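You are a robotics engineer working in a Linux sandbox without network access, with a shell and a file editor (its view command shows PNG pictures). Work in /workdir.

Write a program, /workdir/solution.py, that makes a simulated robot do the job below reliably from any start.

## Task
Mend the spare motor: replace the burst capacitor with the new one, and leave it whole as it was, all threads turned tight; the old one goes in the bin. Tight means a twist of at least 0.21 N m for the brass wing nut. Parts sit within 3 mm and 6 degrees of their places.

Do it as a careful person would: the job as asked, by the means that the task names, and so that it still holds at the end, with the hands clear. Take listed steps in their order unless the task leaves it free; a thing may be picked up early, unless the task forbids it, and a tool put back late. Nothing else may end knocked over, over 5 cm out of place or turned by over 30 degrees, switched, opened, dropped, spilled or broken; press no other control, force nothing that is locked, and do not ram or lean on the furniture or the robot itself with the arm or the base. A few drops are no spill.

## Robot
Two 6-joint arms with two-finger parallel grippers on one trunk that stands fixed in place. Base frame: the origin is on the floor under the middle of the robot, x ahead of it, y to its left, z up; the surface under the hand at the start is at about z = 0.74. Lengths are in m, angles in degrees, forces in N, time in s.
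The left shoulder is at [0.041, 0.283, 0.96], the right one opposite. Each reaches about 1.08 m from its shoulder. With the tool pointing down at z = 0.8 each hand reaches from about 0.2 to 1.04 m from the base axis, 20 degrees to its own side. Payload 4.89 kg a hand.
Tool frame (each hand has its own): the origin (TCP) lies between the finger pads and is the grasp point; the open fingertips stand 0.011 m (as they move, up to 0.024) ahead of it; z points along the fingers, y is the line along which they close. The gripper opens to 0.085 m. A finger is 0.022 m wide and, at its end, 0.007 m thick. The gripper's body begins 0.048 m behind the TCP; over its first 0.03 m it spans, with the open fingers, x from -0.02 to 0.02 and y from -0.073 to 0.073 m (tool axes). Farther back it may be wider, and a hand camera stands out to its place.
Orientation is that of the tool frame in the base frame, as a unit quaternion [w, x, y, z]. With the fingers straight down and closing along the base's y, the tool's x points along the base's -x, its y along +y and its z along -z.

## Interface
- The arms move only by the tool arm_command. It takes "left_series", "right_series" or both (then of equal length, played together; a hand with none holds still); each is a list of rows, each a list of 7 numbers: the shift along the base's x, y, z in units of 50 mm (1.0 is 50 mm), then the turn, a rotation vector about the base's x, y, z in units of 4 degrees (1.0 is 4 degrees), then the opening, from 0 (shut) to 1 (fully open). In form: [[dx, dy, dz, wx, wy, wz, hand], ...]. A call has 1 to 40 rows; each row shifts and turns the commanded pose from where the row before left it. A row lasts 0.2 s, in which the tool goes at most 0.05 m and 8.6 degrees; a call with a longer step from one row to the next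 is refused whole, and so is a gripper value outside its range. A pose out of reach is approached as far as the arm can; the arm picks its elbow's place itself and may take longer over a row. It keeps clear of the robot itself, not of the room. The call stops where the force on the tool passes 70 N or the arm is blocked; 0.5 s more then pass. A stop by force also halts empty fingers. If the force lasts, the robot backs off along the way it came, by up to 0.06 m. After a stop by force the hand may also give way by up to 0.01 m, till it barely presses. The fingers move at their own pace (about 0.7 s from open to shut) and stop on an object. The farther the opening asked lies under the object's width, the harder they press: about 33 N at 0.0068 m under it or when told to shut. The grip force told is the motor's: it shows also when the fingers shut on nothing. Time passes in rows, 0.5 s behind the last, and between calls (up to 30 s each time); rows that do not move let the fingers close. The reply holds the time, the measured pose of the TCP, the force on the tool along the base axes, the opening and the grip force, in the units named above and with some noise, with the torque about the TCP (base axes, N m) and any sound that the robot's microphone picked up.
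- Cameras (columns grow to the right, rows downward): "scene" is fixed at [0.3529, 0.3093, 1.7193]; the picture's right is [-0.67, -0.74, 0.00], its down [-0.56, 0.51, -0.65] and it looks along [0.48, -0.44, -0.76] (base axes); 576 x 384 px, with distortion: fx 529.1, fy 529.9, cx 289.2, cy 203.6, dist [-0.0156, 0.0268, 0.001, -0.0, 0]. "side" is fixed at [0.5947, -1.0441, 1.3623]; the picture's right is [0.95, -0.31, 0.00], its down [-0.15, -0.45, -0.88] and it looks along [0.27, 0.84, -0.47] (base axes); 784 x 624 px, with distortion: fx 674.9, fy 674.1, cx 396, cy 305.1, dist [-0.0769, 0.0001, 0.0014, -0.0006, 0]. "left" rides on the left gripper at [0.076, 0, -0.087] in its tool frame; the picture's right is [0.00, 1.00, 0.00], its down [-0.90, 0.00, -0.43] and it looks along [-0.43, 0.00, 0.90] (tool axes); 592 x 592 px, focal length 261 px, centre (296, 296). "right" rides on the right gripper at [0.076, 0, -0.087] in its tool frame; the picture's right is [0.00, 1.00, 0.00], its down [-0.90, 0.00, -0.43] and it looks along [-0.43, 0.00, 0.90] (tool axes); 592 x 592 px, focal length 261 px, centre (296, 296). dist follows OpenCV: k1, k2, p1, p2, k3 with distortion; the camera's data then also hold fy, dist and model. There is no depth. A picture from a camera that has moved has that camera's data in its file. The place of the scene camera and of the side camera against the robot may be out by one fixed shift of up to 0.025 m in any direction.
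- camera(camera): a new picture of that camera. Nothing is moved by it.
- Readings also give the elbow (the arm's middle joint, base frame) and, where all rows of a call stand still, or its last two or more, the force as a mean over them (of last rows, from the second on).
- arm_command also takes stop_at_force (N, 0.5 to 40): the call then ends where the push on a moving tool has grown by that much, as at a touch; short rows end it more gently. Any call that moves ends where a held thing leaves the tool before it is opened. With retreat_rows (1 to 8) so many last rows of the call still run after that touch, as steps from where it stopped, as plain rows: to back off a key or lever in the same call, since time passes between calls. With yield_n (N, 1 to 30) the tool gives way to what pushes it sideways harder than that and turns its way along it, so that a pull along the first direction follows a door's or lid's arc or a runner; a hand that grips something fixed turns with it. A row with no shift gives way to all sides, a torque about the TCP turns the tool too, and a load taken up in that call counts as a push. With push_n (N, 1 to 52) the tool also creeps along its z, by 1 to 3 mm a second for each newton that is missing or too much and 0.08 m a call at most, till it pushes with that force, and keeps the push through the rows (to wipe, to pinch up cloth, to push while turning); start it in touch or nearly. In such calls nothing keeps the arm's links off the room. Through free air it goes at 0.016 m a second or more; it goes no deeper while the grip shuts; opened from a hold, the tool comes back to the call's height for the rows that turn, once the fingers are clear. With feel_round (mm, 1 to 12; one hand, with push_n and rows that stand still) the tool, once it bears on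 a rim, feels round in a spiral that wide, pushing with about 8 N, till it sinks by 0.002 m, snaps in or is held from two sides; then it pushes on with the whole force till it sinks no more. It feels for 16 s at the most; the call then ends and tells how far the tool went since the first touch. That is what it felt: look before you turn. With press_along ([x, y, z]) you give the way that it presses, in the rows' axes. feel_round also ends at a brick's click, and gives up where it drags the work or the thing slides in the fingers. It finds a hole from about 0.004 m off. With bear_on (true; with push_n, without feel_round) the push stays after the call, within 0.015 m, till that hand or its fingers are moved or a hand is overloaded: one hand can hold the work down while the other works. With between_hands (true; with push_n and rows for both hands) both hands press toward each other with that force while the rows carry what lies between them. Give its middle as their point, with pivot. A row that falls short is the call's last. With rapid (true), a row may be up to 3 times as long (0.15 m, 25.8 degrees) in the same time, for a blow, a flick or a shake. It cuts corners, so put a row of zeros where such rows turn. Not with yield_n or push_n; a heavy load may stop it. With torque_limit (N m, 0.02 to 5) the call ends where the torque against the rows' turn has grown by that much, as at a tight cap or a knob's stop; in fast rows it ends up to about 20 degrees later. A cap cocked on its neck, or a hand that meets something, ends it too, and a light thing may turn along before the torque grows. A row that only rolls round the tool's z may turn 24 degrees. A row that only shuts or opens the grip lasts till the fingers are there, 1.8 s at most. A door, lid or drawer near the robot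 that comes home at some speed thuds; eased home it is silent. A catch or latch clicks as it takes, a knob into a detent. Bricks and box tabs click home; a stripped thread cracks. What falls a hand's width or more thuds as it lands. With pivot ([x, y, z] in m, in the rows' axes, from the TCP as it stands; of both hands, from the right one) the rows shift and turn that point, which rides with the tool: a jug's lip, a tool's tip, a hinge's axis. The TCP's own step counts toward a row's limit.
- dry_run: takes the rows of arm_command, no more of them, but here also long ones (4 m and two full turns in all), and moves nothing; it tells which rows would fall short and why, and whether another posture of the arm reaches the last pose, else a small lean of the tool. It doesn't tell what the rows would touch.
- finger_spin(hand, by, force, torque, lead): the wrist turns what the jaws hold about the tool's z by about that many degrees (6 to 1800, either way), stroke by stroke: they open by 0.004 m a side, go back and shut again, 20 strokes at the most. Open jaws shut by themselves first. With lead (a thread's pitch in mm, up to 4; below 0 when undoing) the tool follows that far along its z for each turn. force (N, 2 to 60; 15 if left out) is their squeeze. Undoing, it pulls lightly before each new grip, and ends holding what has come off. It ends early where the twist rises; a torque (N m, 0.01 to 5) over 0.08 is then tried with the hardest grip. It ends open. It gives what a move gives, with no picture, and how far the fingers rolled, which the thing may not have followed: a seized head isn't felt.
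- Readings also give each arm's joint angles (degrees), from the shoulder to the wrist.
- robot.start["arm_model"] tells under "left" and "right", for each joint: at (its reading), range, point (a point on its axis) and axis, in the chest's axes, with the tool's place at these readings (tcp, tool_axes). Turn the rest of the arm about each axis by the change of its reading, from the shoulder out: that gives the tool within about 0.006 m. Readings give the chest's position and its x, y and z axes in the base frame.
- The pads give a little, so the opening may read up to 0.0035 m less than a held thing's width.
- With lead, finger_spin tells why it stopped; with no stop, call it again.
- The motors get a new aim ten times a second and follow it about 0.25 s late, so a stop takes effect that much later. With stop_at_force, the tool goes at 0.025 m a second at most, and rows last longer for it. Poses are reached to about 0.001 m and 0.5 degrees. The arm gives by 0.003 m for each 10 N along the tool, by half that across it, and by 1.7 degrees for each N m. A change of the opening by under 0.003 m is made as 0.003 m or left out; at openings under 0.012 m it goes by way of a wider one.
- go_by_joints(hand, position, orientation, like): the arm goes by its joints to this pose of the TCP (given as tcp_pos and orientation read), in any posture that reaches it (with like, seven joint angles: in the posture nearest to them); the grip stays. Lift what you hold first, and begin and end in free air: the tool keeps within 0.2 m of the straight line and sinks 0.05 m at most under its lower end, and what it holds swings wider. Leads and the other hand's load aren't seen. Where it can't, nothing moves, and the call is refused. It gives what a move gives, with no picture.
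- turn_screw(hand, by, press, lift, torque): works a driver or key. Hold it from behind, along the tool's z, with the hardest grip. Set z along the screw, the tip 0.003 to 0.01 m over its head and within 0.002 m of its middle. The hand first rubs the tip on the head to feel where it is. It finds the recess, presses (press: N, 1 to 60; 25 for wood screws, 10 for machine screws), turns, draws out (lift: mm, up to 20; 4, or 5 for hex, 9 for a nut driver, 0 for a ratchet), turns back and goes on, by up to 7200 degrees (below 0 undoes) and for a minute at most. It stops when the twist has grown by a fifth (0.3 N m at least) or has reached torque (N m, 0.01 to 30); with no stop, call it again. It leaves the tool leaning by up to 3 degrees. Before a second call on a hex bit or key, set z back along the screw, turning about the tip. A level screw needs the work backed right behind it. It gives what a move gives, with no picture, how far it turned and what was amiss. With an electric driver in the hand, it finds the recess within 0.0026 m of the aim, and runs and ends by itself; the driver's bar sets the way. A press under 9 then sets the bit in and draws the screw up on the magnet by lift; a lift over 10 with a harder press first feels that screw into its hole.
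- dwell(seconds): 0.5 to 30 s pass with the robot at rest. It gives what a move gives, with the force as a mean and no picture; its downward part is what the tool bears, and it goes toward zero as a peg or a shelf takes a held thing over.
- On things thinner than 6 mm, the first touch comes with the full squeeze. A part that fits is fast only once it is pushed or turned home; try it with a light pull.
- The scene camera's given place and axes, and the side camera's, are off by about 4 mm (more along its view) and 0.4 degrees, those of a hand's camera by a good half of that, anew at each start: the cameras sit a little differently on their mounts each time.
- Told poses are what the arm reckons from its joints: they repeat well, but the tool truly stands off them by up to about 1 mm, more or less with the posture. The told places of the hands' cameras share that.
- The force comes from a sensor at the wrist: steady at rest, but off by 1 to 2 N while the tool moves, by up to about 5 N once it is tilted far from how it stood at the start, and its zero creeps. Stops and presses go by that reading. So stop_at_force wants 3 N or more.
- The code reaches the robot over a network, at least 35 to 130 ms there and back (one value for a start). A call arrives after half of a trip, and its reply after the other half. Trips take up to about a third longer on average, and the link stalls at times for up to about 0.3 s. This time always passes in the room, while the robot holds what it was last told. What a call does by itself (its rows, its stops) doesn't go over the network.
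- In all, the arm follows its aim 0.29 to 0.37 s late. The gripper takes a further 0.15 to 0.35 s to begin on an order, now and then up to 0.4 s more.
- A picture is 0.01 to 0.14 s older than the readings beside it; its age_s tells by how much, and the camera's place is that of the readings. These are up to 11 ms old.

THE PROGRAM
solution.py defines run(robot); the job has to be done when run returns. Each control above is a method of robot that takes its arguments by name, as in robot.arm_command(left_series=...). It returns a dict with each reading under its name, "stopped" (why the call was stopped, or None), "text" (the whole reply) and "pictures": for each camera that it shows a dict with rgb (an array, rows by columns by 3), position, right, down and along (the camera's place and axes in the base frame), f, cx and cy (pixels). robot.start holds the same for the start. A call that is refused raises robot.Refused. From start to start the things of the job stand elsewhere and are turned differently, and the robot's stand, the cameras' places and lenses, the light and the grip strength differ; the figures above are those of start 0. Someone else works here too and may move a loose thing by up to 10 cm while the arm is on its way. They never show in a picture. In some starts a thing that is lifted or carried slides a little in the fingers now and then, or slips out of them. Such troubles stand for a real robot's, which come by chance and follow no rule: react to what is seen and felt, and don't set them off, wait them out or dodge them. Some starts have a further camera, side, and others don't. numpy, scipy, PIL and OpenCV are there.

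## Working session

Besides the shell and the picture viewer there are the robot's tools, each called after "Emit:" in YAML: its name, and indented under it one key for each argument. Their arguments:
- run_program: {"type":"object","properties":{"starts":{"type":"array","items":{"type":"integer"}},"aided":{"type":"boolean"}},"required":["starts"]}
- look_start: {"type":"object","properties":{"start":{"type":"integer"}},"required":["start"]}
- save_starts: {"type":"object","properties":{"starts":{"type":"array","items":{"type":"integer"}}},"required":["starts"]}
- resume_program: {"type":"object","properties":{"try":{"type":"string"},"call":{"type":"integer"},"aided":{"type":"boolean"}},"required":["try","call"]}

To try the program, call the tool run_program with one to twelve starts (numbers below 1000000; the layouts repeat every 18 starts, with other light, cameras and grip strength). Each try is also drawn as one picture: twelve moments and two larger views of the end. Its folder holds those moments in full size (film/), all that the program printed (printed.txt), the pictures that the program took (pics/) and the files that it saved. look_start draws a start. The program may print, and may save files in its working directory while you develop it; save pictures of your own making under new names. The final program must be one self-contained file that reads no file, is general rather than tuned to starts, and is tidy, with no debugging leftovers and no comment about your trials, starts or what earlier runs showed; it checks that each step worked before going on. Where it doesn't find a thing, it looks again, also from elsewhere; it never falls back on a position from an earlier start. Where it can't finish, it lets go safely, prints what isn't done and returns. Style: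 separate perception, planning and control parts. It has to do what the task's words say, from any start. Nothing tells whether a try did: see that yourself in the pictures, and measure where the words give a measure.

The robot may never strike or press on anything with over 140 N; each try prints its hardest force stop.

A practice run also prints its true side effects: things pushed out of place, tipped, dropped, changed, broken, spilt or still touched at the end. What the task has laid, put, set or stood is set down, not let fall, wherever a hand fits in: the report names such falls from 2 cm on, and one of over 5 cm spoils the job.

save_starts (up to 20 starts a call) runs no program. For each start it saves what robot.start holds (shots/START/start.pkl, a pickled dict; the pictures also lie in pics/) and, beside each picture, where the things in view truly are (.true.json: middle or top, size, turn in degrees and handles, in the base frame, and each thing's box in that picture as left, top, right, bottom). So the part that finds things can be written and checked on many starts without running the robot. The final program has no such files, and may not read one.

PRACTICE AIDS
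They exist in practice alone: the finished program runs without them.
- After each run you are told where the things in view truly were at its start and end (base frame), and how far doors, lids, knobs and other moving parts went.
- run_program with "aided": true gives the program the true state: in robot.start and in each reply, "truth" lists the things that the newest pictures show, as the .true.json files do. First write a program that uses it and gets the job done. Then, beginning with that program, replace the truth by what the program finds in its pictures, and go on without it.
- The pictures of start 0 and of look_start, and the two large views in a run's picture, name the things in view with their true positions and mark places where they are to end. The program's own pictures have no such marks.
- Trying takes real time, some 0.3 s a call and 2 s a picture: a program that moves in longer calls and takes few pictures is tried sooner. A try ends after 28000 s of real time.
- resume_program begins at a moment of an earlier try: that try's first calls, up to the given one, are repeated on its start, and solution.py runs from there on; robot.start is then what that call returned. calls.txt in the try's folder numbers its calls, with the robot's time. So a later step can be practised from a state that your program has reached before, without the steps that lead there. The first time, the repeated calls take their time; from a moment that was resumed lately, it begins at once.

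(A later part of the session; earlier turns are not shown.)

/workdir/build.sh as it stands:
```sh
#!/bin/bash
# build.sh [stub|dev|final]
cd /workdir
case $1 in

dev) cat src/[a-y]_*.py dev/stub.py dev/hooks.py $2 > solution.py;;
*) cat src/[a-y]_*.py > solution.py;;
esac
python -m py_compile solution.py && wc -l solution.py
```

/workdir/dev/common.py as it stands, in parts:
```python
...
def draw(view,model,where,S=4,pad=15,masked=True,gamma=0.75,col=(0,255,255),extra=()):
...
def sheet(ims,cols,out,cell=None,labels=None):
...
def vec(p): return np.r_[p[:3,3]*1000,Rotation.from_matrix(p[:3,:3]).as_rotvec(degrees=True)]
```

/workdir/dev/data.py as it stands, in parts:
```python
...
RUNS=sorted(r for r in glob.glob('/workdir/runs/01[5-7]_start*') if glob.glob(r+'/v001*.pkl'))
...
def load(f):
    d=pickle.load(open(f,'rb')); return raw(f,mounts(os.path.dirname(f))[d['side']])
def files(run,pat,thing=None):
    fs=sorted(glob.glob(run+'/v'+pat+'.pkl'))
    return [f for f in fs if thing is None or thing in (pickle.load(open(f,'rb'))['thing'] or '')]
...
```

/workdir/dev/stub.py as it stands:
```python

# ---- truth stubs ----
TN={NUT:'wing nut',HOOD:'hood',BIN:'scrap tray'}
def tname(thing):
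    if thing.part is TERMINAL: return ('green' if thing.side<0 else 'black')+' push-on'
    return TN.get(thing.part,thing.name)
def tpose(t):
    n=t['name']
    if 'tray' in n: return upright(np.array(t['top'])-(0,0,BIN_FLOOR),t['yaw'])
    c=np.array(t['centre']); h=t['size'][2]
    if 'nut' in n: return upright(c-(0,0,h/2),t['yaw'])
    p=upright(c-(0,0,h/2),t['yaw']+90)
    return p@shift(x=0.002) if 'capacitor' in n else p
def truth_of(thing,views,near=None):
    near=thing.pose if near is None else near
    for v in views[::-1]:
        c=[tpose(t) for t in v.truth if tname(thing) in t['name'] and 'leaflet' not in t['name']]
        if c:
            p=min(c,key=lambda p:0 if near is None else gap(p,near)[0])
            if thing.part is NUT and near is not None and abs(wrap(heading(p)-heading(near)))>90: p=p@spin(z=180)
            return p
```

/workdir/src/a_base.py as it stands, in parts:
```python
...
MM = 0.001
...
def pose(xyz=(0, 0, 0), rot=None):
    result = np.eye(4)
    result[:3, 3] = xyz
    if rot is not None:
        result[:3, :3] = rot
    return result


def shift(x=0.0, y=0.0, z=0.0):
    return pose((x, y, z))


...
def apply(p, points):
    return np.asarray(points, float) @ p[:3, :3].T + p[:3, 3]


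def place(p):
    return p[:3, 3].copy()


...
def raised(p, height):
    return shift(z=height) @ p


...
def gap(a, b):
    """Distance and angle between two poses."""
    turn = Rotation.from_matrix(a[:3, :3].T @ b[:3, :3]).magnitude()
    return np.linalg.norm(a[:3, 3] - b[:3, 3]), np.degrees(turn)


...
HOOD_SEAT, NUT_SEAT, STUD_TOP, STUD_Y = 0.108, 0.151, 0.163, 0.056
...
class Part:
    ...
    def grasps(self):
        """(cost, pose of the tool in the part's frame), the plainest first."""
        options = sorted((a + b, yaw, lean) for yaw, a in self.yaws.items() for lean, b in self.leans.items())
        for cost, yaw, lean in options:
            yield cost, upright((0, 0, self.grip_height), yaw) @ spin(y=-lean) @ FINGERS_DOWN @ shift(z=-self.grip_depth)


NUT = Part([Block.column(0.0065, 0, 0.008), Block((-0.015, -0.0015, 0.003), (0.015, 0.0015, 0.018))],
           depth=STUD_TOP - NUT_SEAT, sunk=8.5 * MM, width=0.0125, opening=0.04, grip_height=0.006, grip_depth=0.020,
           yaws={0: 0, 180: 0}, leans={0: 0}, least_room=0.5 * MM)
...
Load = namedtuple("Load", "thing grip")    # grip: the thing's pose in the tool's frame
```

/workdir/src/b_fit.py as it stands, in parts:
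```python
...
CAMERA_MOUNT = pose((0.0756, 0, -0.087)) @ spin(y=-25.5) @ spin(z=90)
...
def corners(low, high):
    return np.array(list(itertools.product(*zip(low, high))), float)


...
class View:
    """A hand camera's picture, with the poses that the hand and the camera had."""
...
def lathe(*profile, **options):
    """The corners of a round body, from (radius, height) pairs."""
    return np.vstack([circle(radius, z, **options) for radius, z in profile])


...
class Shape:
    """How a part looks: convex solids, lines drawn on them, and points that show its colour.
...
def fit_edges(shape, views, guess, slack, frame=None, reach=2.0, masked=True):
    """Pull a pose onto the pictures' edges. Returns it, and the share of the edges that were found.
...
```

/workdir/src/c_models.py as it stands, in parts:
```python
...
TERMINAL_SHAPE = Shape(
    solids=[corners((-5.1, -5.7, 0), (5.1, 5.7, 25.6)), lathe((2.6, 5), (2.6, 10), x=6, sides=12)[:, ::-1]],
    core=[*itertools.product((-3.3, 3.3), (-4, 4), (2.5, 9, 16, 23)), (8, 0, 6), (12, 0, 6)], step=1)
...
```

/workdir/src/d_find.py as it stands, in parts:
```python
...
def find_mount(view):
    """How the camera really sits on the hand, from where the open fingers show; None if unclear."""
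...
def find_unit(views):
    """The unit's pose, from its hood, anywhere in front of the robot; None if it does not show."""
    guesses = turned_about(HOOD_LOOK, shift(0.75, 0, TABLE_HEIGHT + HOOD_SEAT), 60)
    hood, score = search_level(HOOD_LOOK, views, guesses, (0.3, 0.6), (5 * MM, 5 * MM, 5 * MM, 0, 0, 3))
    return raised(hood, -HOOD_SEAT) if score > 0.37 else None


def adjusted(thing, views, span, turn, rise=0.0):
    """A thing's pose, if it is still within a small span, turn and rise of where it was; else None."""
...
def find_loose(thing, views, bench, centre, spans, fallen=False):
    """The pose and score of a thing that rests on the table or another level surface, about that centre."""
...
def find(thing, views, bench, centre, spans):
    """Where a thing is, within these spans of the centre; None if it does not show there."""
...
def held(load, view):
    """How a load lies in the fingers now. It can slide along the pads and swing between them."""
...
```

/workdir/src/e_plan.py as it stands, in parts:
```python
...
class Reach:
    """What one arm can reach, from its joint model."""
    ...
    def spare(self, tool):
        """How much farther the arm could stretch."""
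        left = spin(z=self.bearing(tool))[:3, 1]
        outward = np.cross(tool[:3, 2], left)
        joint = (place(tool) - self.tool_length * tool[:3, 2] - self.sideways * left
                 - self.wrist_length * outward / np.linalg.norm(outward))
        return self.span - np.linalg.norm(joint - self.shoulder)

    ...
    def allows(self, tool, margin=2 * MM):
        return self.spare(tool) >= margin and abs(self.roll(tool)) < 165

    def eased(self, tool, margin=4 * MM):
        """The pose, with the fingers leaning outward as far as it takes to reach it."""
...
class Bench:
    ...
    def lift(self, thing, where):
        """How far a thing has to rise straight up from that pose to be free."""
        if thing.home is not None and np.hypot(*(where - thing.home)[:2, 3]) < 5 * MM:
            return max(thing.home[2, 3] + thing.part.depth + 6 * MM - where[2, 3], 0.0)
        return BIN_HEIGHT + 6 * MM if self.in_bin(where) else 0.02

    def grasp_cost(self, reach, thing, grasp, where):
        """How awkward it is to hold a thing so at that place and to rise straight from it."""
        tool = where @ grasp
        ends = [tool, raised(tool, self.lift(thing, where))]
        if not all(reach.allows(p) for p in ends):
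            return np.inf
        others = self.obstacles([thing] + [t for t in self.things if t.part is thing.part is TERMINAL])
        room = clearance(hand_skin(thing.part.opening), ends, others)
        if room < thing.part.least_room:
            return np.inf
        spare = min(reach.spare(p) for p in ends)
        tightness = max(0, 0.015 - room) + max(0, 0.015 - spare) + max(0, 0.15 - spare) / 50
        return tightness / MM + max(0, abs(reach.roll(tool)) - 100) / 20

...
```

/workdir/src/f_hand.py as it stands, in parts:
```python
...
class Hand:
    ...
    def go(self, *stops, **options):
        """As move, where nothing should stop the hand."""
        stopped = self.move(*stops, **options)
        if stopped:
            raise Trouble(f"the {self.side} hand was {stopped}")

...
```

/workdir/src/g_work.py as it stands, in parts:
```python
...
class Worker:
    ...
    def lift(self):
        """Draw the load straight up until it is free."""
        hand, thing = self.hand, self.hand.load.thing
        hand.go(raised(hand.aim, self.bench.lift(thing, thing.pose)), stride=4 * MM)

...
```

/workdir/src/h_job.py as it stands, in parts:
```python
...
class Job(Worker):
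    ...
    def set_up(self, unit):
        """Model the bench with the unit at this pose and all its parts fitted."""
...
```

```bash
cd /workdir && cat dev/plan_test.py | head -30; cat > /tmp/t.py <<'E'
exec(open('/workdir/dev/common.py').read())
import glob
f=sorted(glob.glob('/workdir/shots/*/start.pkl'))
for g in f[:3]:
    st=pickle.load(open(g,'rb')); r=Reach(st,'left'); gr=next(NUT.grasps())[1]
    print(g,[round(r.spare(shift(0.855,0.006,0.74+NUT_SEAT+h*MM)@gr)*1000,1) for h in (0,6,12,15,18)])
E
python /tmp/t.py
```

```text
exec(open('/workdir/dev/common.py').read())
exec(open('/workdir/dev/stub.py').read())
ns={}; exec(open('/workdir/dev/stub2.py').read().split('class FreeTable')[1].join(['class FT','']),globals())
def layout(i):
    d={}
    for f in sorted(glob.glob(f'/workdir/shots/{i}/pics/*.true.json')):
        for t in json.load(open(f))['things']: d[t['name']]=t
    return d
for i in map(int,sys.argv[1:]) if sys.argv[1:] else range(18):
    t0=time.time(); s=pickle.load(open(f'/workdir/shots/{i}/start.pkl','rb')); d=layout(i)
    R={h:Reach(s,h) for h in ('left','right')}
    if i==0: print({k:np.round(v,4) for k,v in vars(R['left']).items()},R['right'].sideways)
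    unit=raised(tpose(d['green terminal hood']),-HOOD_SEAT)
    nuts=[Thing('n',NUT,unit@upright((0,sd*STUD_Y,NUT_SEAT),90),sd) for sd in (-1,1)]
    ter=[Thing('t',TERMINAL,unit@shift(0,sd*TAB_Y,TERMINAL_SEAT),sd) for sd in (-1,1)]
    hood=Thing('h',HOOD,unit@shift(z=HOOD_SEAT)); old=Thing('o',CAPACITOR,unit@shift(z=CAPACITOR_SEAT)); new=Thing('new',CAPACITOR); new.pose=tpose(d['new capacitor']); b=Thing('b',BIN); b.pose=tpose(d['scrap tray'])
    B=Bench(unit,[*nuts,*ter,hood,old,new,b]); B.free_table=FT(None,unit); out=[]
    def mv(t,goals,rise,park=False,route=True):
        if t.pose is None: return
        p=B.choose_grasp(R,t,goals,rise)
        if p is None: out.append(t.name+':NONE'); t.pose=None; return
        side,g,goal=p; r=R[side]; l,y=lean_and_yaw(t.pose@g); o=f"{t.name}:{side[0]}{y:.0f}/{np.linalg.norm(l):.0f}"
        if park:
            pl=B.table_place(t,r,inverse(g),0 if t.part is HOOD else -lean_and_yaw(g)[1])
            if pl is None: out.append(o+' NOPLACE'); t.pose=None; return
            goal=pl; o+=str(np.round((place(goal)-place(unit))[:2]*100).astype(int))
        if route:
            try: st=B.route(r,r.eased(raised(t.pose@g,max(rise[0],0.02))),raised(goal@g,0.012 if park else rise[1]),t.part.width,Load(t,inverse(g))); o+=f"^{(st[0][2,3]-.74)*100:.0f}"+'v'*(len(st)-3)
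            except Trouble as e: o+='NOWAY'
        t.pose=goal; t.at_home=False; out.append(o)
/workdir/shots/0/start.pkl [np.float64(5.9), np.float64(4.4), np.float64(2.9), np.float64(2.1), np.float64(1.3)]
/workdir/shots/1/start.pkl [np.float64(5.8), np.float64(4.3), np.float64(2.8), np.float64(2.0), np.float64(1.2)]
/workdir/shots/10/start.pkl [np.float64(6.0), np.float64(4.5), np.float64(3.0), np.float64(2.2), np.float64(1.4)]
```

```bash
cd /workdir && python - <<'E'
p='src/e_plan.py'; s=open(p).read()
s=s.replace("        if not all(reach.allows(p) for p in ends):\n","        if not reach.allows(ends[0]) or not reach.allows(ends[1], -MM):\n")
open(p,'w').write(s)
p='src/g_work.py'; s=open(p).read()
s=s.replace("hand.go(raised(hand.aim, self.bench.lift(thing, thing.pose)), stride=4 * MM)","hand.go(hand.reach.eased(raised(hand.aim, self.bench.lift(thing, thing.pose)), MM), stride=4 * MM)")
open(p,'w').write(s)
E
./build.sh dev
cat > dev/t17.py <<'E'
exec(open('/workdir/dev/data.py').read())
def mk(unit):
    j=Job.__new__(Job); j.nuts={}; j.terminals={}; j.set_up(unit); return j
for R in RUNS[:int(sys.argv[1])]:
    V=[load(f) for f in files(R,'00[5-8]*')]; H=[load(f) for f in files(R,'009*')+files(R,'01[01]*')]
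    t0=time.time(); u=find_unit(V[1:2]+V[3:]); t1=time.time()
    j=mk(u); h=adjusted(j.hood,H,.008,4,rise=.008); j=mk(raised(h,-HOOD_SEAT)); t2=time.time()
    s=f"{R[-12:]} {vec(u)-vec(V[0].d['unit'])} {(vec(j.bench.unit)-vec(V[0].d['unit']))[[0,1,2,5]]} {t1-t0:.1f} {t2-t1:.1f}"
    for t in (j.bin,j.new):
        t0=time.time(); t.pose=find(t,V,j.bench,place(j.bench.unit),(.3,.55)); p=truth_of(t,V)
        s+=f" | {(place(t.pose)-place(p))*1000 if t.pose is not None else None} {time.time()-t0:.1f}"
    print(s)
E
python dev/t17.py 5
```

```text
1803 solution.py
/015_start15 [-0.31 -0.16 -0.81  0.    0.   -0.08] [-0.46 -0.33  0.64 -0.08] 1.8 0.3 | [ 0.91 -0.62 -0.5 ] 4.3 | [-0.92  0.63 -0.37] 1.8
s/016_start0 [0.3  0.12 0.24 0.   0.   0.09] [ 0.08 -0.15  0.38  0.07] 1.8 0.3 | [ 0.4   0.46 -0.8 ] 3.7 | [ 0.44  0.49 -0.07] 1.6
/016_start11 [-0.63 -0.23  1.19  0.    0.    0.02] [ 0.13 -0.28 -0.43 -0.22] 1.6 0.3 | [-1.21 -0.21 -0.43] 4.0 | [-1.08  0.84  0.69] 1.8
/016_start17 [ 0.85 -1.09 -0.87  0.    0.   -0.15] [ 0.44 -0.34 -0.08 -0.06] 1.4 0.3 | [ 0.35 -2.42 -0.92] 3.8 | [-0.28 -1.68 -0.41] 1.8
s/016_start2 [ 0.86 -0.73  0.76  0.    0.    0.04] [ 0.08 -0.89 -0.12 -0.03] 1.3 0.3 | [ 0.52 -0.71  0.11] 4.1 | [ 0.88 -0.58  0.19] 1.6
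```

Emit:
run_program:
  starts: [0,15,5,11]
  aided: true

```text
start 0: the program ran to its end; ended at 559 s after 272 calls; force stops 0; side effects: none; picture: runs/018_start0/film.png
truly, at the start (base frame, m): new capacitor middle [0.775, -0.314, 0.789], turned -133.0 degrees; green terminal hood middle [0.855, -0.1, 0.881], turned -90.0 degrees; brass wing nut middle [0.855, -0.044, 0.9], turned -90.0 degrees; brass wing nut middle [0.855, -0.156, 0.9], turned -90.0 degrees; burst capacitor middle [0.853, -0.1, 0.813], turned -90.0 degrees; scrap tray top [0.88, 0.193, 0.744], turned -54.0 degrees; green motor lead middle [0.91, -0.155, 0.829]
truly, at the end (base frame, m): new capacitor middle [0.775, -0.314, 0.789], turned -133.0 degrees; green terminal hood middle [0.886, -0.385, 0.773], turned -90.0 degrees; black push-on terminal middle [0.855, -0.088, 0.866], turned -90.0 degrees; green push-on terminal middle [0.868, -0.236, 0.774], turned -74.0 degrees; brass wing nut middle [0.725, -0.04, 0.749], turned 180.0 degrees; brass wing nut middle [0.725, -0.161, 0.749], turned 179.0 degrees; burst capacitor middle [0.853, -0.1, 0.813], turned -90.0 degrees; scrap tray top [0.88, 0.193, 0.744], turned -54.0 degrees
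  trouble: the right terminal did not come down on its place 450
  trouble: the right terminal did not come down on its place 458
  trouble: the right terminal did not come down on its place 469
  trouble: the right terminal did not come down on its place 479
  trouble: the right terminal did not come down on its place 487
  trouble: the right terminal did not come down on its place 496
Stopped because the right terminal did not come down on its place. Not done: pull the right terminal; pull the left terminal; put the burst capacitor in the bin; seat the new capacitor; push on the right terminal; push on the left terminal; put the hood back; tighten the right wing nut; tighten the left wing nut.
  trouble: the right terminal did not come down on its place 505
  trouble: the right terminal did not come down on its place 513
  trouble: the right terminal did not come down on its place 522
  trouble: the right terminal did not come down on its place 531
  trouble: the right terminal did not come down on its place 540
  trouble: the right terminal did not come down on its place 548

start 15: the program ran to its end; ended at 601 s after 269 calls; force stops 0; side effects: none; picture: runs/018_start15/film.png
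truly, at the start (base frame, m): new capacitor middle [0.86, -0.283, 0.789], turned 135.0 degrees; green terminal hood middle [0.855, -0.05, 0.881], turned -90.0 degrees; brass wing nut middle [0.855, 0.006, 0.9], turned -90.0 degrees; brass wing nut middle [0.855, -0.106, 0.9], turned -90.0 degrees; burst capacitor middle [0.853, -0.05, 0.813], turned -90.0 degrees; scrap tray top [0.873, 0.293, 0.744], turned -67.0 degrees; bin middle [0.873, 0.293, 0.765], turned -67.0 degrees
truly, at the end (base frame, m): new capacitor middle [0.86, -0.283, 0.789], turned 135.0 degrees; green terminal hood middle [0.754, -0.32, 0.773], turned -90.0 degrees; black push-on terminal middle [0.855, -0.038, 0.866], turned -90.0 degrees; green push-on terminal middle [0.867, -0.188, 0.774], turned -74.0 degrees; brass wing nut middle [0.725, 0.01, 0.749], turned 0.0 degrees; brass wing nut middle [0.726, -0.11, 0.749], turned -25.0 degrees; burst capacitor middle [0.853, -0.05, 0.813], turned -90.0 degrees; scrap tray top [0.873, 0.293, 0.744], turned -67.0 degrees
  trouble: the right terminal did not come down on its place 491
  trouble: the right terminal did not come down on its place 499
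  trouble: the right terminal did not come down on its place 507
  trouble: the right terminal did not come down on its place 516
  trouble: the right terminal did not come down on its place 527
  trouble: the right terminal did not come down on its place 536
Stopped because the right terminal did not come down on its place. Not done: pull the right terminal; pull the left terminal; put the burst capacitor in the bin; seat the new capacitor; push on the right terminal; push on the left terminal; put the hood back; tighten the right wing nut; tighten the left wing nut.
  trouble: the right terminal did not come down on its place 544
  trouble: the right terminal did not come down on its place 552
  trouble: the right terminal did not come down on its place 562
  trouble: the right terminal did not come down on its place 570
  trouble: the right terminal did not come down on its place 578
  trouble: the right terminal did not come down on its place 590

start 5: the program ran to its end; ended at 516 s after 218 calls; force stops 0; side effects: none; picture: runs/018_start5/film.png
truly, at the start (base frame, m): new capacitor middle [0.866, -0.261, 0.789], turned -113.0 degrees; green terminal hood middle [0.805, 0.0, 0.881], turned -90.0 degrees; brass wing nut middle [0.805, 0.056, 0.9], turned -90.0 degrees; brass wing nut middle [0.805, -0.056, 0.9], turned -90.0 degrees; burst capacitor middle [0.803, 0.0, 0.813], turned -90.0 degrees; scrap tray top [0.937, 0.271, 0.744], turned -113.0 degrees
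truly, at the end (base frame, m): new capacitor middle [0.866, -0.261, 0.789], turned -113.0 degrees; green terminal hood middle [0.764, -0.284, 0.773], turned -90.0 degrees; black push-on terminal middle [0.805, 0.012, 0.866], turned -90.0 degrees; green push-on terminal middle [0.823, -0.129, 0.774], turned -78.0 degrees; brass wing nut middle [0.675, 0.06, 0.749], turned 0.0 degrees; brass wing nut middle [0.675, -0.06, 0.749], turned -180.0 degrees; burst capacitor middle [0.803, 0.0, 0.813], turned -90.0 degrees; scrap tray top [0.937, 0.271, 0.744], turned -113.0 degrees
  trouble: the right terminal slid in the fingers 460
  trouble: there is no free place for the right terminal 462
  trouble: there is no free place for the right terminal 465
  trouble: there is no free place for the right terminal 467
  trouble: there is no free place for the right terminal 470
  trouble: there is no free place for the right terminal 472
Stopped because there is no free place for the right terminal. Not done: pull the right terminal; pull the left terminal; put the burst capacitor in the bin; seat the new capacitor; push on the right terminal; push on the left terminal; put the hood back; tighten the right wing nut; tighten the left wing nut.
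  trouble: there is no free place for the right terminal 475
  trouble: there is no free place for the right terminal 478
  trouble: there is no free place for the right terminal 480
  trouble: there is no free place for the right terminal 483
  trouble: there is no free place for the right terminal 485
  trouble: there is no free place for the right terminal 488

start 11: the program ran to its end; ended at 599 s after 284 calls; force stops 0; side effects: none; picture: runs/018_start11/film.png
truly, at the start (base frame, m): new capacitor middle [0.731, 0.032, 0.789], turned 160.0 degrees; green terminal hood middle [0.855, 0.0, 0.881], turned -90.0 degrees; brass wing nut middle [0.855, 0.056, 0.9], turned -90.0 degrees; brass wing nut middle [0.855, -0.056, 0.9], turned -90.0 degrees; burst capacitor middle [0.853, 0.0, 0.813], turned -90.0 degrees; scrap tray top [0.928, 0.32, 0.744], turned -111.0 degrees
truly, at the end (base frame, m): new capacitor middle [0.731, 0.032, 0.789], turned 160.0 degrees; green terminal hood middle [0.766, 0.285, 0.773], turned -90.0 degrees; black push-on terminal middle [0.869, 0.136, 0.774], turned -106.0 degrees; green push-on terminal middle [0.866, -0.132, 0.774], turned -76.0 degrees; brass wing nut middle [0.745, 0.165, 0.749], turned 0.0 degrees; brass wing nut middle [0.744, -0.135, 0.749], turned 179.0 degrees; burst capacitor middle [0.853, 0.0, 0.813], turned -90.0 degrees
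  trouble: the left terminal did not come down on its place 494
  trouble: the left terminal did not come down on its place 502
  trouble: the left terminal did not come down on its place 510
  trouble: the left terminal did not come down on its place 520
  trouble: the left terminal did not come down on its place 527
  trouble: the left terminal did not come down on its place 538
Stopped because the left terminal did not come down on its place. Not done: pull the left terminal; put the burst capacitor in the bin; seat the new capacitor; push on the right terminal; push on the left terminal; put the hood back; tighten the right wing nut; tighten the left wing nut.
  trouble: the left terminal did not come down on its place 545
  trouble: the left terminal did not come down on its place 553
  trouble: the left terminal did not come down on its place 561
  trouble: the left terminal did not come down on its place 570
  trouble: the left terminal did not come down on its place 581
  trouble: the left terminal did not come down on its place 588
```

```bash
cd /workdir && for s in 0 5 11; do echo == $s; grep -n -m1 -B14 "TROUBLE" runs/018_start$s/log.txt | cut -c1-200; done; echo; grep -h "  find\|  adjusted\|  held\|  unit\|  mount" runs/018_start0/log.txt | head -30 | cut -c1-200
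```

```text
== 0
197-423 r remove_hood>park>set_down>let_go>set_jaws p=[ 886.9 -385.2  817.2] e=[0.  0.  0.2] yaw=0.8 lean=[-0.5  1.8] F=[-0.3, 0.2, 1.0] Mz=0.01 w=50.4   
198-425 r remove_hood>park>set_down>let_go>back_off p=[ 886.9 -385.2  857.1] e=[ 0.   0.  -0.1] yaw=0.8 lean=[-0.5  1.8] F=[-0.5, 0.1, -0.2] Mz=-0.01 w=50.7   
199-430 r unplug>take>travel p=[ 854.4 -112.8  918.7] e=[-0.6 -0.6  0.2] yaw=89.7 lean=[-0.2  0.2] F=[0.1, -0.1, 0.6] Mz=0.01 w=29.7   
200-432 r unplug>take p=[ 854.3 -112.7  908.9] e=[-0.7 -0.5  0.4] yaw=89.7 lean=[-0.2  0.2] F=[-0.2, -0.1, 1.2] Mz=0.02 w=29.7   
201-434 r unplug>take>creep p=[ 854.3 -113.   888.4] e=[-0.7 -0.8 -0.1] yaw=89.7 lean=[-0.2  0.2] F=[-0.2, 0.1, 1.0] Mz=0.01 w=29.7   
202-435 r unplug>take>creep p=[ 854.9 -112.2  888.4] e=[-0.1  0.  -0.1] yaw=90.2 lean=[ 0.2 -0.2] F=[-0.3, -0.1, 0.7] Mz=0.01 w=29.7   
203-437 r unplug>take>set_jaws p=[ 854.7 -112.2  888.5] e=[-0.3  0.  -0. ] yaw=90.2 lean=[ 0.2 -0.1] F=[-1.1, -0.4, 0.6] Mz=0.02 w=10.1   
204-438 r unplug>lift p=[ 855.2 -111.8  904.9] e=[0.2 0.4 0.6] yaw=90.2 lean=[ 0.2 -0.2] F=[-0.1, -0.3, 0.3] Mz=0.0 w=10.1 h=16.4 ['pop'] 
205-444 r unplug>set_down>bring p=[ 870.  -229.8  816.7] e=[-0.1  0.4  0.4] yaw=105.2 lean=[ 0.2 -0.3] F=[-0.4, 0.0, 0.8] Mz=0.01 w=10.1 h=-71.8  
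206-  LOOK 028_r_unplug-bring right terminal [([0.87, -0.23, 0.794], -75.0, 0)]
207-  held right terminal [-4.6 -0.1  7.7] 3.5 [0.52, 0.8] 0.1s ERR [-1.2  5.4 -7.9] 0.1
208-446 r unplug>set_down>bring>creep p=[ 872.3 -237.   815.5] e=[ 0.4  0.2 -0.1] yaw=105.6 lean=[3.8 0.8] F=[-0.4, 0.4, 0.6] Mz=0.0 w=10.1 h=-80.3  
209-448 r unplug>set_down>bring>creep p=[ 871.4 -237.5  815.7] e=[-0.5 -0.3  0.1] yaw=105.1 lean=[3.4 1.1] F=[-0.4, 0.6, 0.1] Mz=0.0 w=10.1 h=-80.1  
210-450 r unplug>set_down>lower p=[ 871.6 -237.6  796.4] e=[-0.3 -0.4  0.8] yaw=105.1 lean=[3.4 1.1] F=[-0.9, 0.3, 2.3] Mz=0.01 w=10.1 h=-99.4  
211:  TROUBLE the right terminal did not come down on its place
== 5
195-433 r remove_hood>park>set_down>bring>creep p=[ 765.9 -285.6  822.5] e=[-0.1 -0.6 -1.5] yaw=0.3 lean=[-0.2 -0.2] F=[-0.3, 0.3, -0.5] Mz=-0.01 w=23.9 h=-97.5  
196-434 r remove_hood>park>set_down>bring>creep p=[ 765.7 -285.8  823.9] e=[-0.3 -0.8 -0.1] yaw=0.3 lean=[-0.3  0.3] F=[-0.8, 0.2, -0.6] Mz=-0.02 w=23.9 h=-96.1  
197-435 r remove_hood>park>set_down>bring>creep p=[ 765.8 -284.3  824.7] e=[-0.2  0.7  0.7] yaw=0.3 lean=[ 0.1 -0.1] F=[-0.3, 0.6, -1.2] Mz=-0.02 w=23.9 h=-95.3  
198-437 r remove_hood>park>set_down>lower p=[ 766.2 -284.4  812. ] e=[0. 0. 0.] yaw=0.3 lean=[ 0.  -0.1] F=[-0.5, 0.7, 1.3] Mz=0.03 w=23.9 h=-108.0  the force on the tool changed by as much as was ask
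199-439 r remove_hood>park>set_down>let_go>set_jaws p=[ 766.2 -284.4  812. ] e=[0. 0. 0.] yaw=0.3 lean=[ 0.  -0.1] F=[-0.2, 0.7, 0.9] Mz=-0.01 w=49.8   
200-441 r remove_hood>park>set_down>let_go>back_off p=[ 765.9 -284.4  851.8] e=[-0.3  0.  -0.2] yaw=0.3 lean=[ 0.  -0.1] F=[-0.9, 0.3, 0.4] Mz=-0.03 w=49.8   
201-446 r unplug>take>travel p=[805.7 -12.3 918.3] e=[-0.1 -0.2 -0.1] yaw=89.4 lean=[-0.  -0.2] F=[-0.7, 0.7, 0.5] Mz=-0.02 w=29.6   
202-448 r unplug>take p=[805.7 -12.1 908.9] e=[-0.1 -0.   0.5] yaw=89.8 lean=[-0.  -0.2] F=[-0.4, 0.7, 0.3] Mz=-0.03 w=29.6   
203-450 r unplug>take>creep p=[805.8 -12.2 888.6] e=[ 0.  -0.1  0.2] yaw=89.9 lean=[-0.  -0.2] F=[-0.6, 0.6, 0.6] Mz=-0.01 w=29.6   
204-452 r unplug>take>set_jaws p=[805.8 -12.2 888.7] e=[ 0.  -0.1  0.3] yaw=89.9 lean=[-0.  -0.2] F=[-0.9, 0.7, 0.8] Mz=-0.01 w=9.9   
205-454 r unplug>lift p=[805.9 -12.4 903.9] e=[ 0.1 -0.3 -0.3] yaw=89.9 lean=[-0.  -0.2] F=[-0.8, -0.2, -0.2] Mz=-0.04 w=9.9 h=15.2 ['pop'] 
206-460 r unplug>set_down>bring p=[ 820.9 -130.1  816.1] e=[ 0.3  0.1 -0.4] yaw=104.4 lean=[ 0.  -0.3] F=[-0.9, 0.4, 0.5] Mz=-0.02 w=9.9 h=-72.6  
207-  LOOK 028_r_unplug-bring right terminal [([0.82, -0.13, 0.793], -76.0, 0)]
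208-  held right terminal [-6.4  0.1  7.4] 23.5 [0.43, 0.66] 0.1s ERR [ 0.6  1.2 -8.6] 0.5
209:  TROUBLE the right terminal slid in the fingers
== 11
213-465 r unplug>take>use>withdraw>travel p=[ 500.1 -330.  1118.8] e=[ 0.2  0.2 -1.2] yaw=-0.2 lean=[-0.1 -0.2] F=[0.9, 0.5, -0.1] Mz=0.0 w=85.2   
214-473 l unplug>take>travel p=[854.7  13.2 917.3] e=[-0.7 -0.6 -1.2] yaw=-90.4 lean=[-5.8 -0.3] F=[-0.3, 1.3, -0.4] Mz=0.02 w=30.4   
215-475 l unplug>take p=[854.8  12.9 908.1] e=[-0.6 -0.9 -0.4] yaw=-90.4 lean=[-5.8 -0.3] F=[-0.2, 1.0, -0.1] Mz=0.01 w=30.4   
216-477 l unplug>take>creep p=[854.5  13.  888.4] e=[-0.9 -0.8 -0.1] yaw=-90.4 lean=[-5.8 -0.3] F=[-0.2, 1.9, -0.4] Mz=0.01 w=30.4   
217-478 l unplug>take>creep p=[856.1  14.2 888.3] e=[ 0.7  0.4 -0.2] yaw=-89.8 lean=[-6.3 -0. ] F=[-0.6, 1.2, -0.6] Mz=0.01 w=30.4   
218-479 l unplug>take>creep p=[855.3  13.3 888.5] e=[-0.1 -0.5  0. ] yaw=-90.3 lean=[-5.9  0.4] F=[-0.1, 1.3, -0.4] Mz=0.01 w=30.4   
219-481 l unplug>take>set_jaws p=[854.9  13.4 888.5] e=[-0.5 -0.4  0. ] yaw=-90.3 lean=[-5.9  0.4] F=[-1.9, 1.6, -0.5] Mz=0.0 w=10.0   
220-483 l unplug>lift p=[855.3  13.1 903.4] e=[-0.1 -0.7 -0.9] yaw=-90.3 lean=[-5.9  0.4] F=[0.0, 1.0, -1.4] Mz=0.0 w=10.0 h=14.9 ['pop'] 
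221-489 l unplug>set_down>bring p=[870.4 131.8 815.7] e=[-0.7  0.5 -0.6] yaw=-105.5 lean=[-5.5  2.3] F=[-0.1, 1.7, -0.5] Mz=0.01 w=10.0 h=-72.8  
222-  LOOK 029_l_unplug-bring left terminal [([0.87, 0.13, 0.793], -105.0, 0)]
223-  held left terminal [-4.7  0.1  6.4] 0.4 [0.5, 0.76] 0.1s ERR [-1.6 -4.7 -6.1] -0.3
224-490 l unplug>set_down>bring>creep p=[872.  136.1 813.6] e=[-0.5 -0.6 -0.5] yaw=-105.5 lean=[-5.5  2.3] F=[0.3, 1.2, -0.5] Mz=0.01 w=10.0 h=-80.7  
225-492 l unplug>set_down>bring>creep p=[872.6 136.8 813.5] e=[ 0.1  0.1 -0.6] yaw=-105.0 lean=[-6.3  2.1] F=[0.0, 1.6, -0.8] Mz=0.01 w=10.0 h=-80.8  
226-494 l unplug>set_down>lower p=[872.7 137.1 795.6] e=[0. 0. 0.] yaw=-105.0 lean=[-6.3  2.1] F=[-0.4, 1.4, 0.1] Mz=0.02 w=10.0 h=-98.7  the force on the tool changed by as much as was asked; the c
227:  TROUBLE the left terminal did not come down on its place

  mount [ 73.    3.2 -86.4]
  mount [ 74.2  -1.2 -85.5]
  unit [854.7 -99.8 741.7] y0.1 t0 [0.69, 0.12, 0.08, 0.19, 0.09, 0.16] 2.3s
  adjusted hood [ 854.9 -100.2  848.3] y0.1 t0 [0.72] 0.3s ERR [-0.1 -0.2  0.3] 0.1
  find bin (0.3, 0.55) [880.2 193.5 739.3] y-53.6 t0 [0.29, 0.07, 0.07, 0.11, 0.07, 0.65, 0.13, 0.13, 0.16, 0.11] 4.1s ERR [ 0.2  0.5 -0.7] 0.4
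  find bin (0.015, 0.015) [880.3 193.6 738.8] y-53.5 t0 [0.65] 0.2s ERR [ 0.3  0.6 -1.2] 0.5
  find new capacitor (0.3, 0.55) [ 776.6 -314.8  740.3] y-31.4 t0 [0.34, 0.18, 0.3, 0.25, 0.13, 0.16, 0.65, 0.0, 0.27, 0.18, 0.21, 0.14, 0.66, 0.1] 1.8s ERR [0.1 0.6 0.3] 11.6
  find new capacitor (0.015, 0.015) [ 776.7 -315.2  740.2] y0.3 t0 [0.6] 0.1s ERR [0.2 0.2 0.2] 43.3
  find right wing nut (0.015, 0.015) [ 855.  -156.1  890.8] y90.2 t0 [0.71, 0.26, 0.1, 0.09, 0.07, 0.11, 0.1, 0.06, 0.7] 1.1s ERR [-0.  -0.1 -0.2] 0.2
  adjusted right wing nut [ 855.  -156.   890.8] y89.8 t0 [0.73] 0.1s ERR [ 0.  -0.  -0.2] -0.2
  held right wing nut [-0.6 -0.  -0. ] 0.3 [0.73, 0.7] 0.1s ERR [-0.8  0.1  0.8] 0.7
  find left wing nut (0.015, 0.015) [855.2 -44.3 891.2] y89.7 t0 [0.77, 0.1, 0.11, 0.77] 0.6s ERR [ 0.2 -0.3  0.2] -0.3
  adjusted left wing nut [855.2 -44.1 891.2] y89.9 t0 [0.76] 0.1s ERR [ 0.2 -0.1  0.2] -0.1
  held left wing nut [ 0.1 -0.  -0. ] 0.8 [0.63, 0.66] 0.1s ERR [ 0.7 -0.2  0.2] 0.3
  find hood (0.015, 0.015) [ 855.  -100.2  848.3] y0.1 t0 [0.18, 0.12, 0.76] 0.7s ERR [-0.  -0.2  0.3] 0.1
  adjusted hood [ 855.3 -100.5  848.3] y0.1 t0 [0.79] 0.1s ERR [ 0.3 -0.5  0.3] 0.1
  held hood [-1.6 -0.   4.4] 1.9 [0.45, 0.75] 0.2s ERR [0.3 0.3 0.8] -0.3
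  held right terminal [-4.6 -0.1  7.7] 3.5 [0.52, 0.8] 0.1s ERR [-1.2  5.4 -7.9] 0.1
  held right terminal [ 0. -0. -0.] 0.1 [0.79, 0.78] 0.1s ERR [-1.6  5.4 -7.1] 0.1
  held right terminal [ 0.  0. -0.] 0.0 [0.79, 0.76] 0.1s ERR [-1.5  5.3 -7.5] 0.1
  held right terminal [-0.  0. -0.] 0.0 [0.8, 0.78] 0.1s ERR [-1.7  6.  -7.7] 0.1
  held right terminal [-0. -0. -0.] 0.0 [0.8, 0.8] 0.1s ERR [-1.6  5.7 -7.5] 0.1
  held right terminal [ 0. -0. -0.] 0.0 [0.8, 0.8] 0.1s ERR [-1.7  6.1 -7.2] 0.1
  held right terminal [-0.  0. -0.] 0.1 [0.78, 0.79] 0.1s ERR [-1.6  5.7 -7.6] -0.4
  held right terminal [-0. -0. -0.] 0.0 [0.79, 0.8] 0.1s ERR [-1.8  5.7 -7.6] 0.1
  held right terminal [-0.  0. -0.] 0.0 [0.79, 0.79] 0.1s ERR [-1.8  5.8 -7.3] 0.1
  held right terminal [ 0.6 -0.   0. ] 0.3 [0.76, 0.79] 0.1s ERR [-1.6  4.9 -6.6] 0.1
  held right terminal [-0. -0.  0.] 0.1 [0.76, 0.78] 0.1s ERR [-1.2  5.4 -6.8] 0.1
  held right terminal [-0. -0.  0.] 0.2 [0.76, 0.74] 0.1s ERR [-1.2  4.9 -6.4] -0.4
  held right terminal [-0. -0.  0.] 0.1 [0.77, 0.79] 0.1s ERR [-1.3  5.1 -6.3] -0.4
```

```bash
cd /workdir && cat > dev/data.py <<'E'
exec(open('/workdir/dev/common.py').read())
exec(open('/workdir/dev/stub.py').read())
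def runs(pat): return sorted(r for r in glob.glob(f'/workdir/runs/{pat}_start*') if glob.glob(r+'/v001*.pkl'))
RUNS=runs('01[5-7]')
def raw(f,mount=CAMERA_MOUNT):
    d=pickle.load(open(f,'rb')); im=cv2.imread(f[:-3]+'png')[:,:,::-1]
    v=View(dict(rgb=im,f=d['f'],cx=296,cy=296),d['tool'],mount,d['opening'])
    v.truth=d['truth']; v.d=d; v.name=f.split('/')[-2]+'/'+f.split('/')[-1][:-4]; return v
_M={}
def mounts(run):
    c=run+'/mounts.pkl'
    if run not in _M:
        if not os.path.exists(c):
            m={}
            for f in sorted(glob.glob(run+'/v00[12]*.pkl')):
                v=raw(f); m[v.d['side']]=find_mount(v)
            pickle.dump(m,open(c,'wb'))
        _M[run]=pickle.load(open(c,'rb'))
    return _M[run]
def load(f):
    d=pickle.load(open(f,'rb')); return raw(f,d['mount'] if 'homes' in d else mounts(os.path.dirname(f))[d['side']])
def files(run,pat,thing=None):
    fs=sorted(glob.glob(run+'/v'+pat+'.pkl'))
    return [f for f in fs if thing is None or thing in (pickle.load(open(f,'rb'))['thing'] or '')]
def true(v,name,near=None):
    c=[t for t in v.truth if name in t['name'] and 'leaflet' not in t['name'] and 'lead' not in t['name']]
    if not c: return None
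    t=min(c,key=lambda t:0 if near is None else gap(tpose(t),near)[0]); v.t=t
    return tpose(t)
def job_of(v):
    j=Job.__new__(Job); j.nuts={}; j.terminals={}; j.set_up(v.d['unit'])
    for t in j.bench.things:
        t.pose=v.d['known'][t.name]
        if 'homes' in v.d: t.home=v.d['homes'][t.name]
    j.by={t.name:t for t in j.bench.things}; j.thing=j.by.get(v.d['thing'])
    if j.thing: j.thing.astray=bool(v.d.get('astray'))
    return j
E
cat > /tmp/t.py <<'E'
exec(open('/workdir/dev/data.py').read())
ims=[]
for R,n in (('018_start0','028'),('018_start5','028'),('018_start11','029')):
    v=load(files('/workdir/runs/'+R,n+'*')[0]); j=job_of(v); g=v.d['grip']
    q=held(Load(j.thing,g),v)
    ims+=[draw(v,TERMINAL_SHAPE,v.tool@g,6,20),draw(v,TERMINAL_SHAPE,v.tool@q,6,20)]
sheet(ims,6,'a',(320,600))
E
python /tmp/t.py
```

```text
(no output)
```

View /workdir/v/a.png

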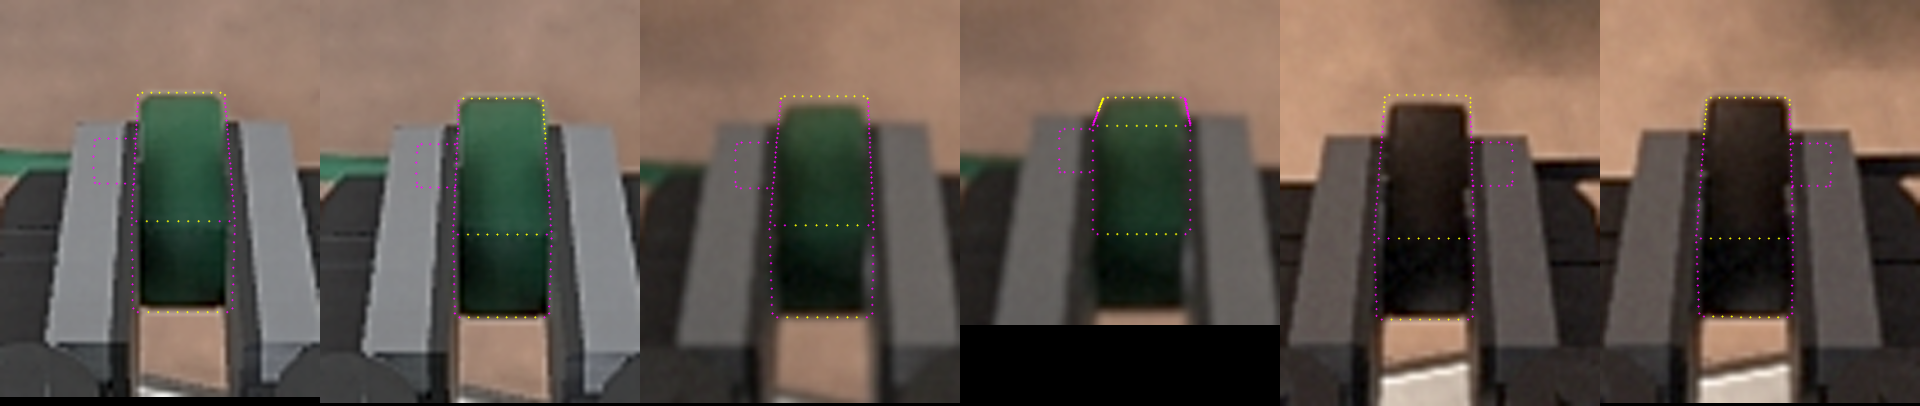

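```bash
cd /workdir && cat > /tmp/t.py <<'E'
exec(open('/workdir/dev/data.py').read())
def mk(hx,hy,z0,z1,c):
    pts=[p for k in np.eye(3) for p in corners(np.array((-hx,-hy,z0))+c*(1-k),np.array((hx,hy,z1))-c*(1-k))]
    return Shape([pts,lathe((2.6, 5), (2.6, 10), x=6, sides=12)[:, ::-1]],core=TERMINAL_SHAPE.core*1000,step=1)
H=[];E=[]
for R in RUNS:
    for f in files(R,'*plug-bring','term')+files(R,'*unplug-lift','term'):
        v=load(f); n='green push' if 'right' in v.d['thing'] else 'black push'; p=true(v,n)
        if p is not None and v.t['tilt']<2: H.append((v,p)); sz=v.t['size']
    e=files(R,'*_plug-examine')
    for th in ('right','left'):
        fs=[f for f in e if th in pickle.load(open(f,'rb'))['thing']]
        if len(fs)>=2:
            V=[load(f) for f in (fs[0],fs[len(fs)//2])]; j=job_of(V[0]); w,s=find_loose(j.thing,V,j.bench,place(j.thing.pose),(.015,.015)); E.append((V,w))
print(len(H),len(E),sz)
for name,S in [('old',TERMINAL_SHAPE)]+[(a,mk(*a)) for a in [(5,6,0,26,.6),(5,6,0,26,.9),(5,6,0,26,1.2),(5,6,0,26,1.5),(5.2,6,0,26,1.2),(5.2,6.2,0,26,1.5),(5.2,6,0,26,1.8)]]:
    r=[]
    for v,p in H:
        q,s=fit_edges(S,[v],p,(.001,.0002,.0002,.2,1,.2),pose(apply(p,(0,0,.013)),v.tool[:3,:3])); r.append([s,(v.tool[:3,0]@(place(q)-place(p)))*1000])
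    r=np.array(r); e=np.array([fit_edges(S,V,w,(.001,.001,.001,3,3,3))[1] for V,w in E])
    print(name,r.mean(0),r.std(0),e.mean().round(3))
E
python /tmp/t.py
```

```text
84 25 [0.012, 0.01, 0.026]
old [ 0.5  -0.23] [0.11 0.56] 0.555
(5, 6, 0, 26, 0.6) [ 0.6 -0.2] [0.14 0.6 ] 0.565
(5, 6, 0, 26, 0.9) [ 0.7  -0.09] [0.14 0.58] 0.583
(5, 6, 0, 26, 1.2) [ 0.76 -0.02] [0.14 0.6 ] 0.599
(5, 6, 0, 26, 1.5) [0.76 0.08] [0.14 0.6 ] 0.6
(5.2, 6, 0, 26, 1.2) [ 0.77 -0.05] [0.13 0.6 ] 0.618
(5.2, 6.2, 0, 26, 1.5) [ 0.77 -0.02] [0.13 0.59] 0.601
(5.2, 6, 0, 26, 1.8) [0.72 0.15] [0.14 0.61] 0.613
```

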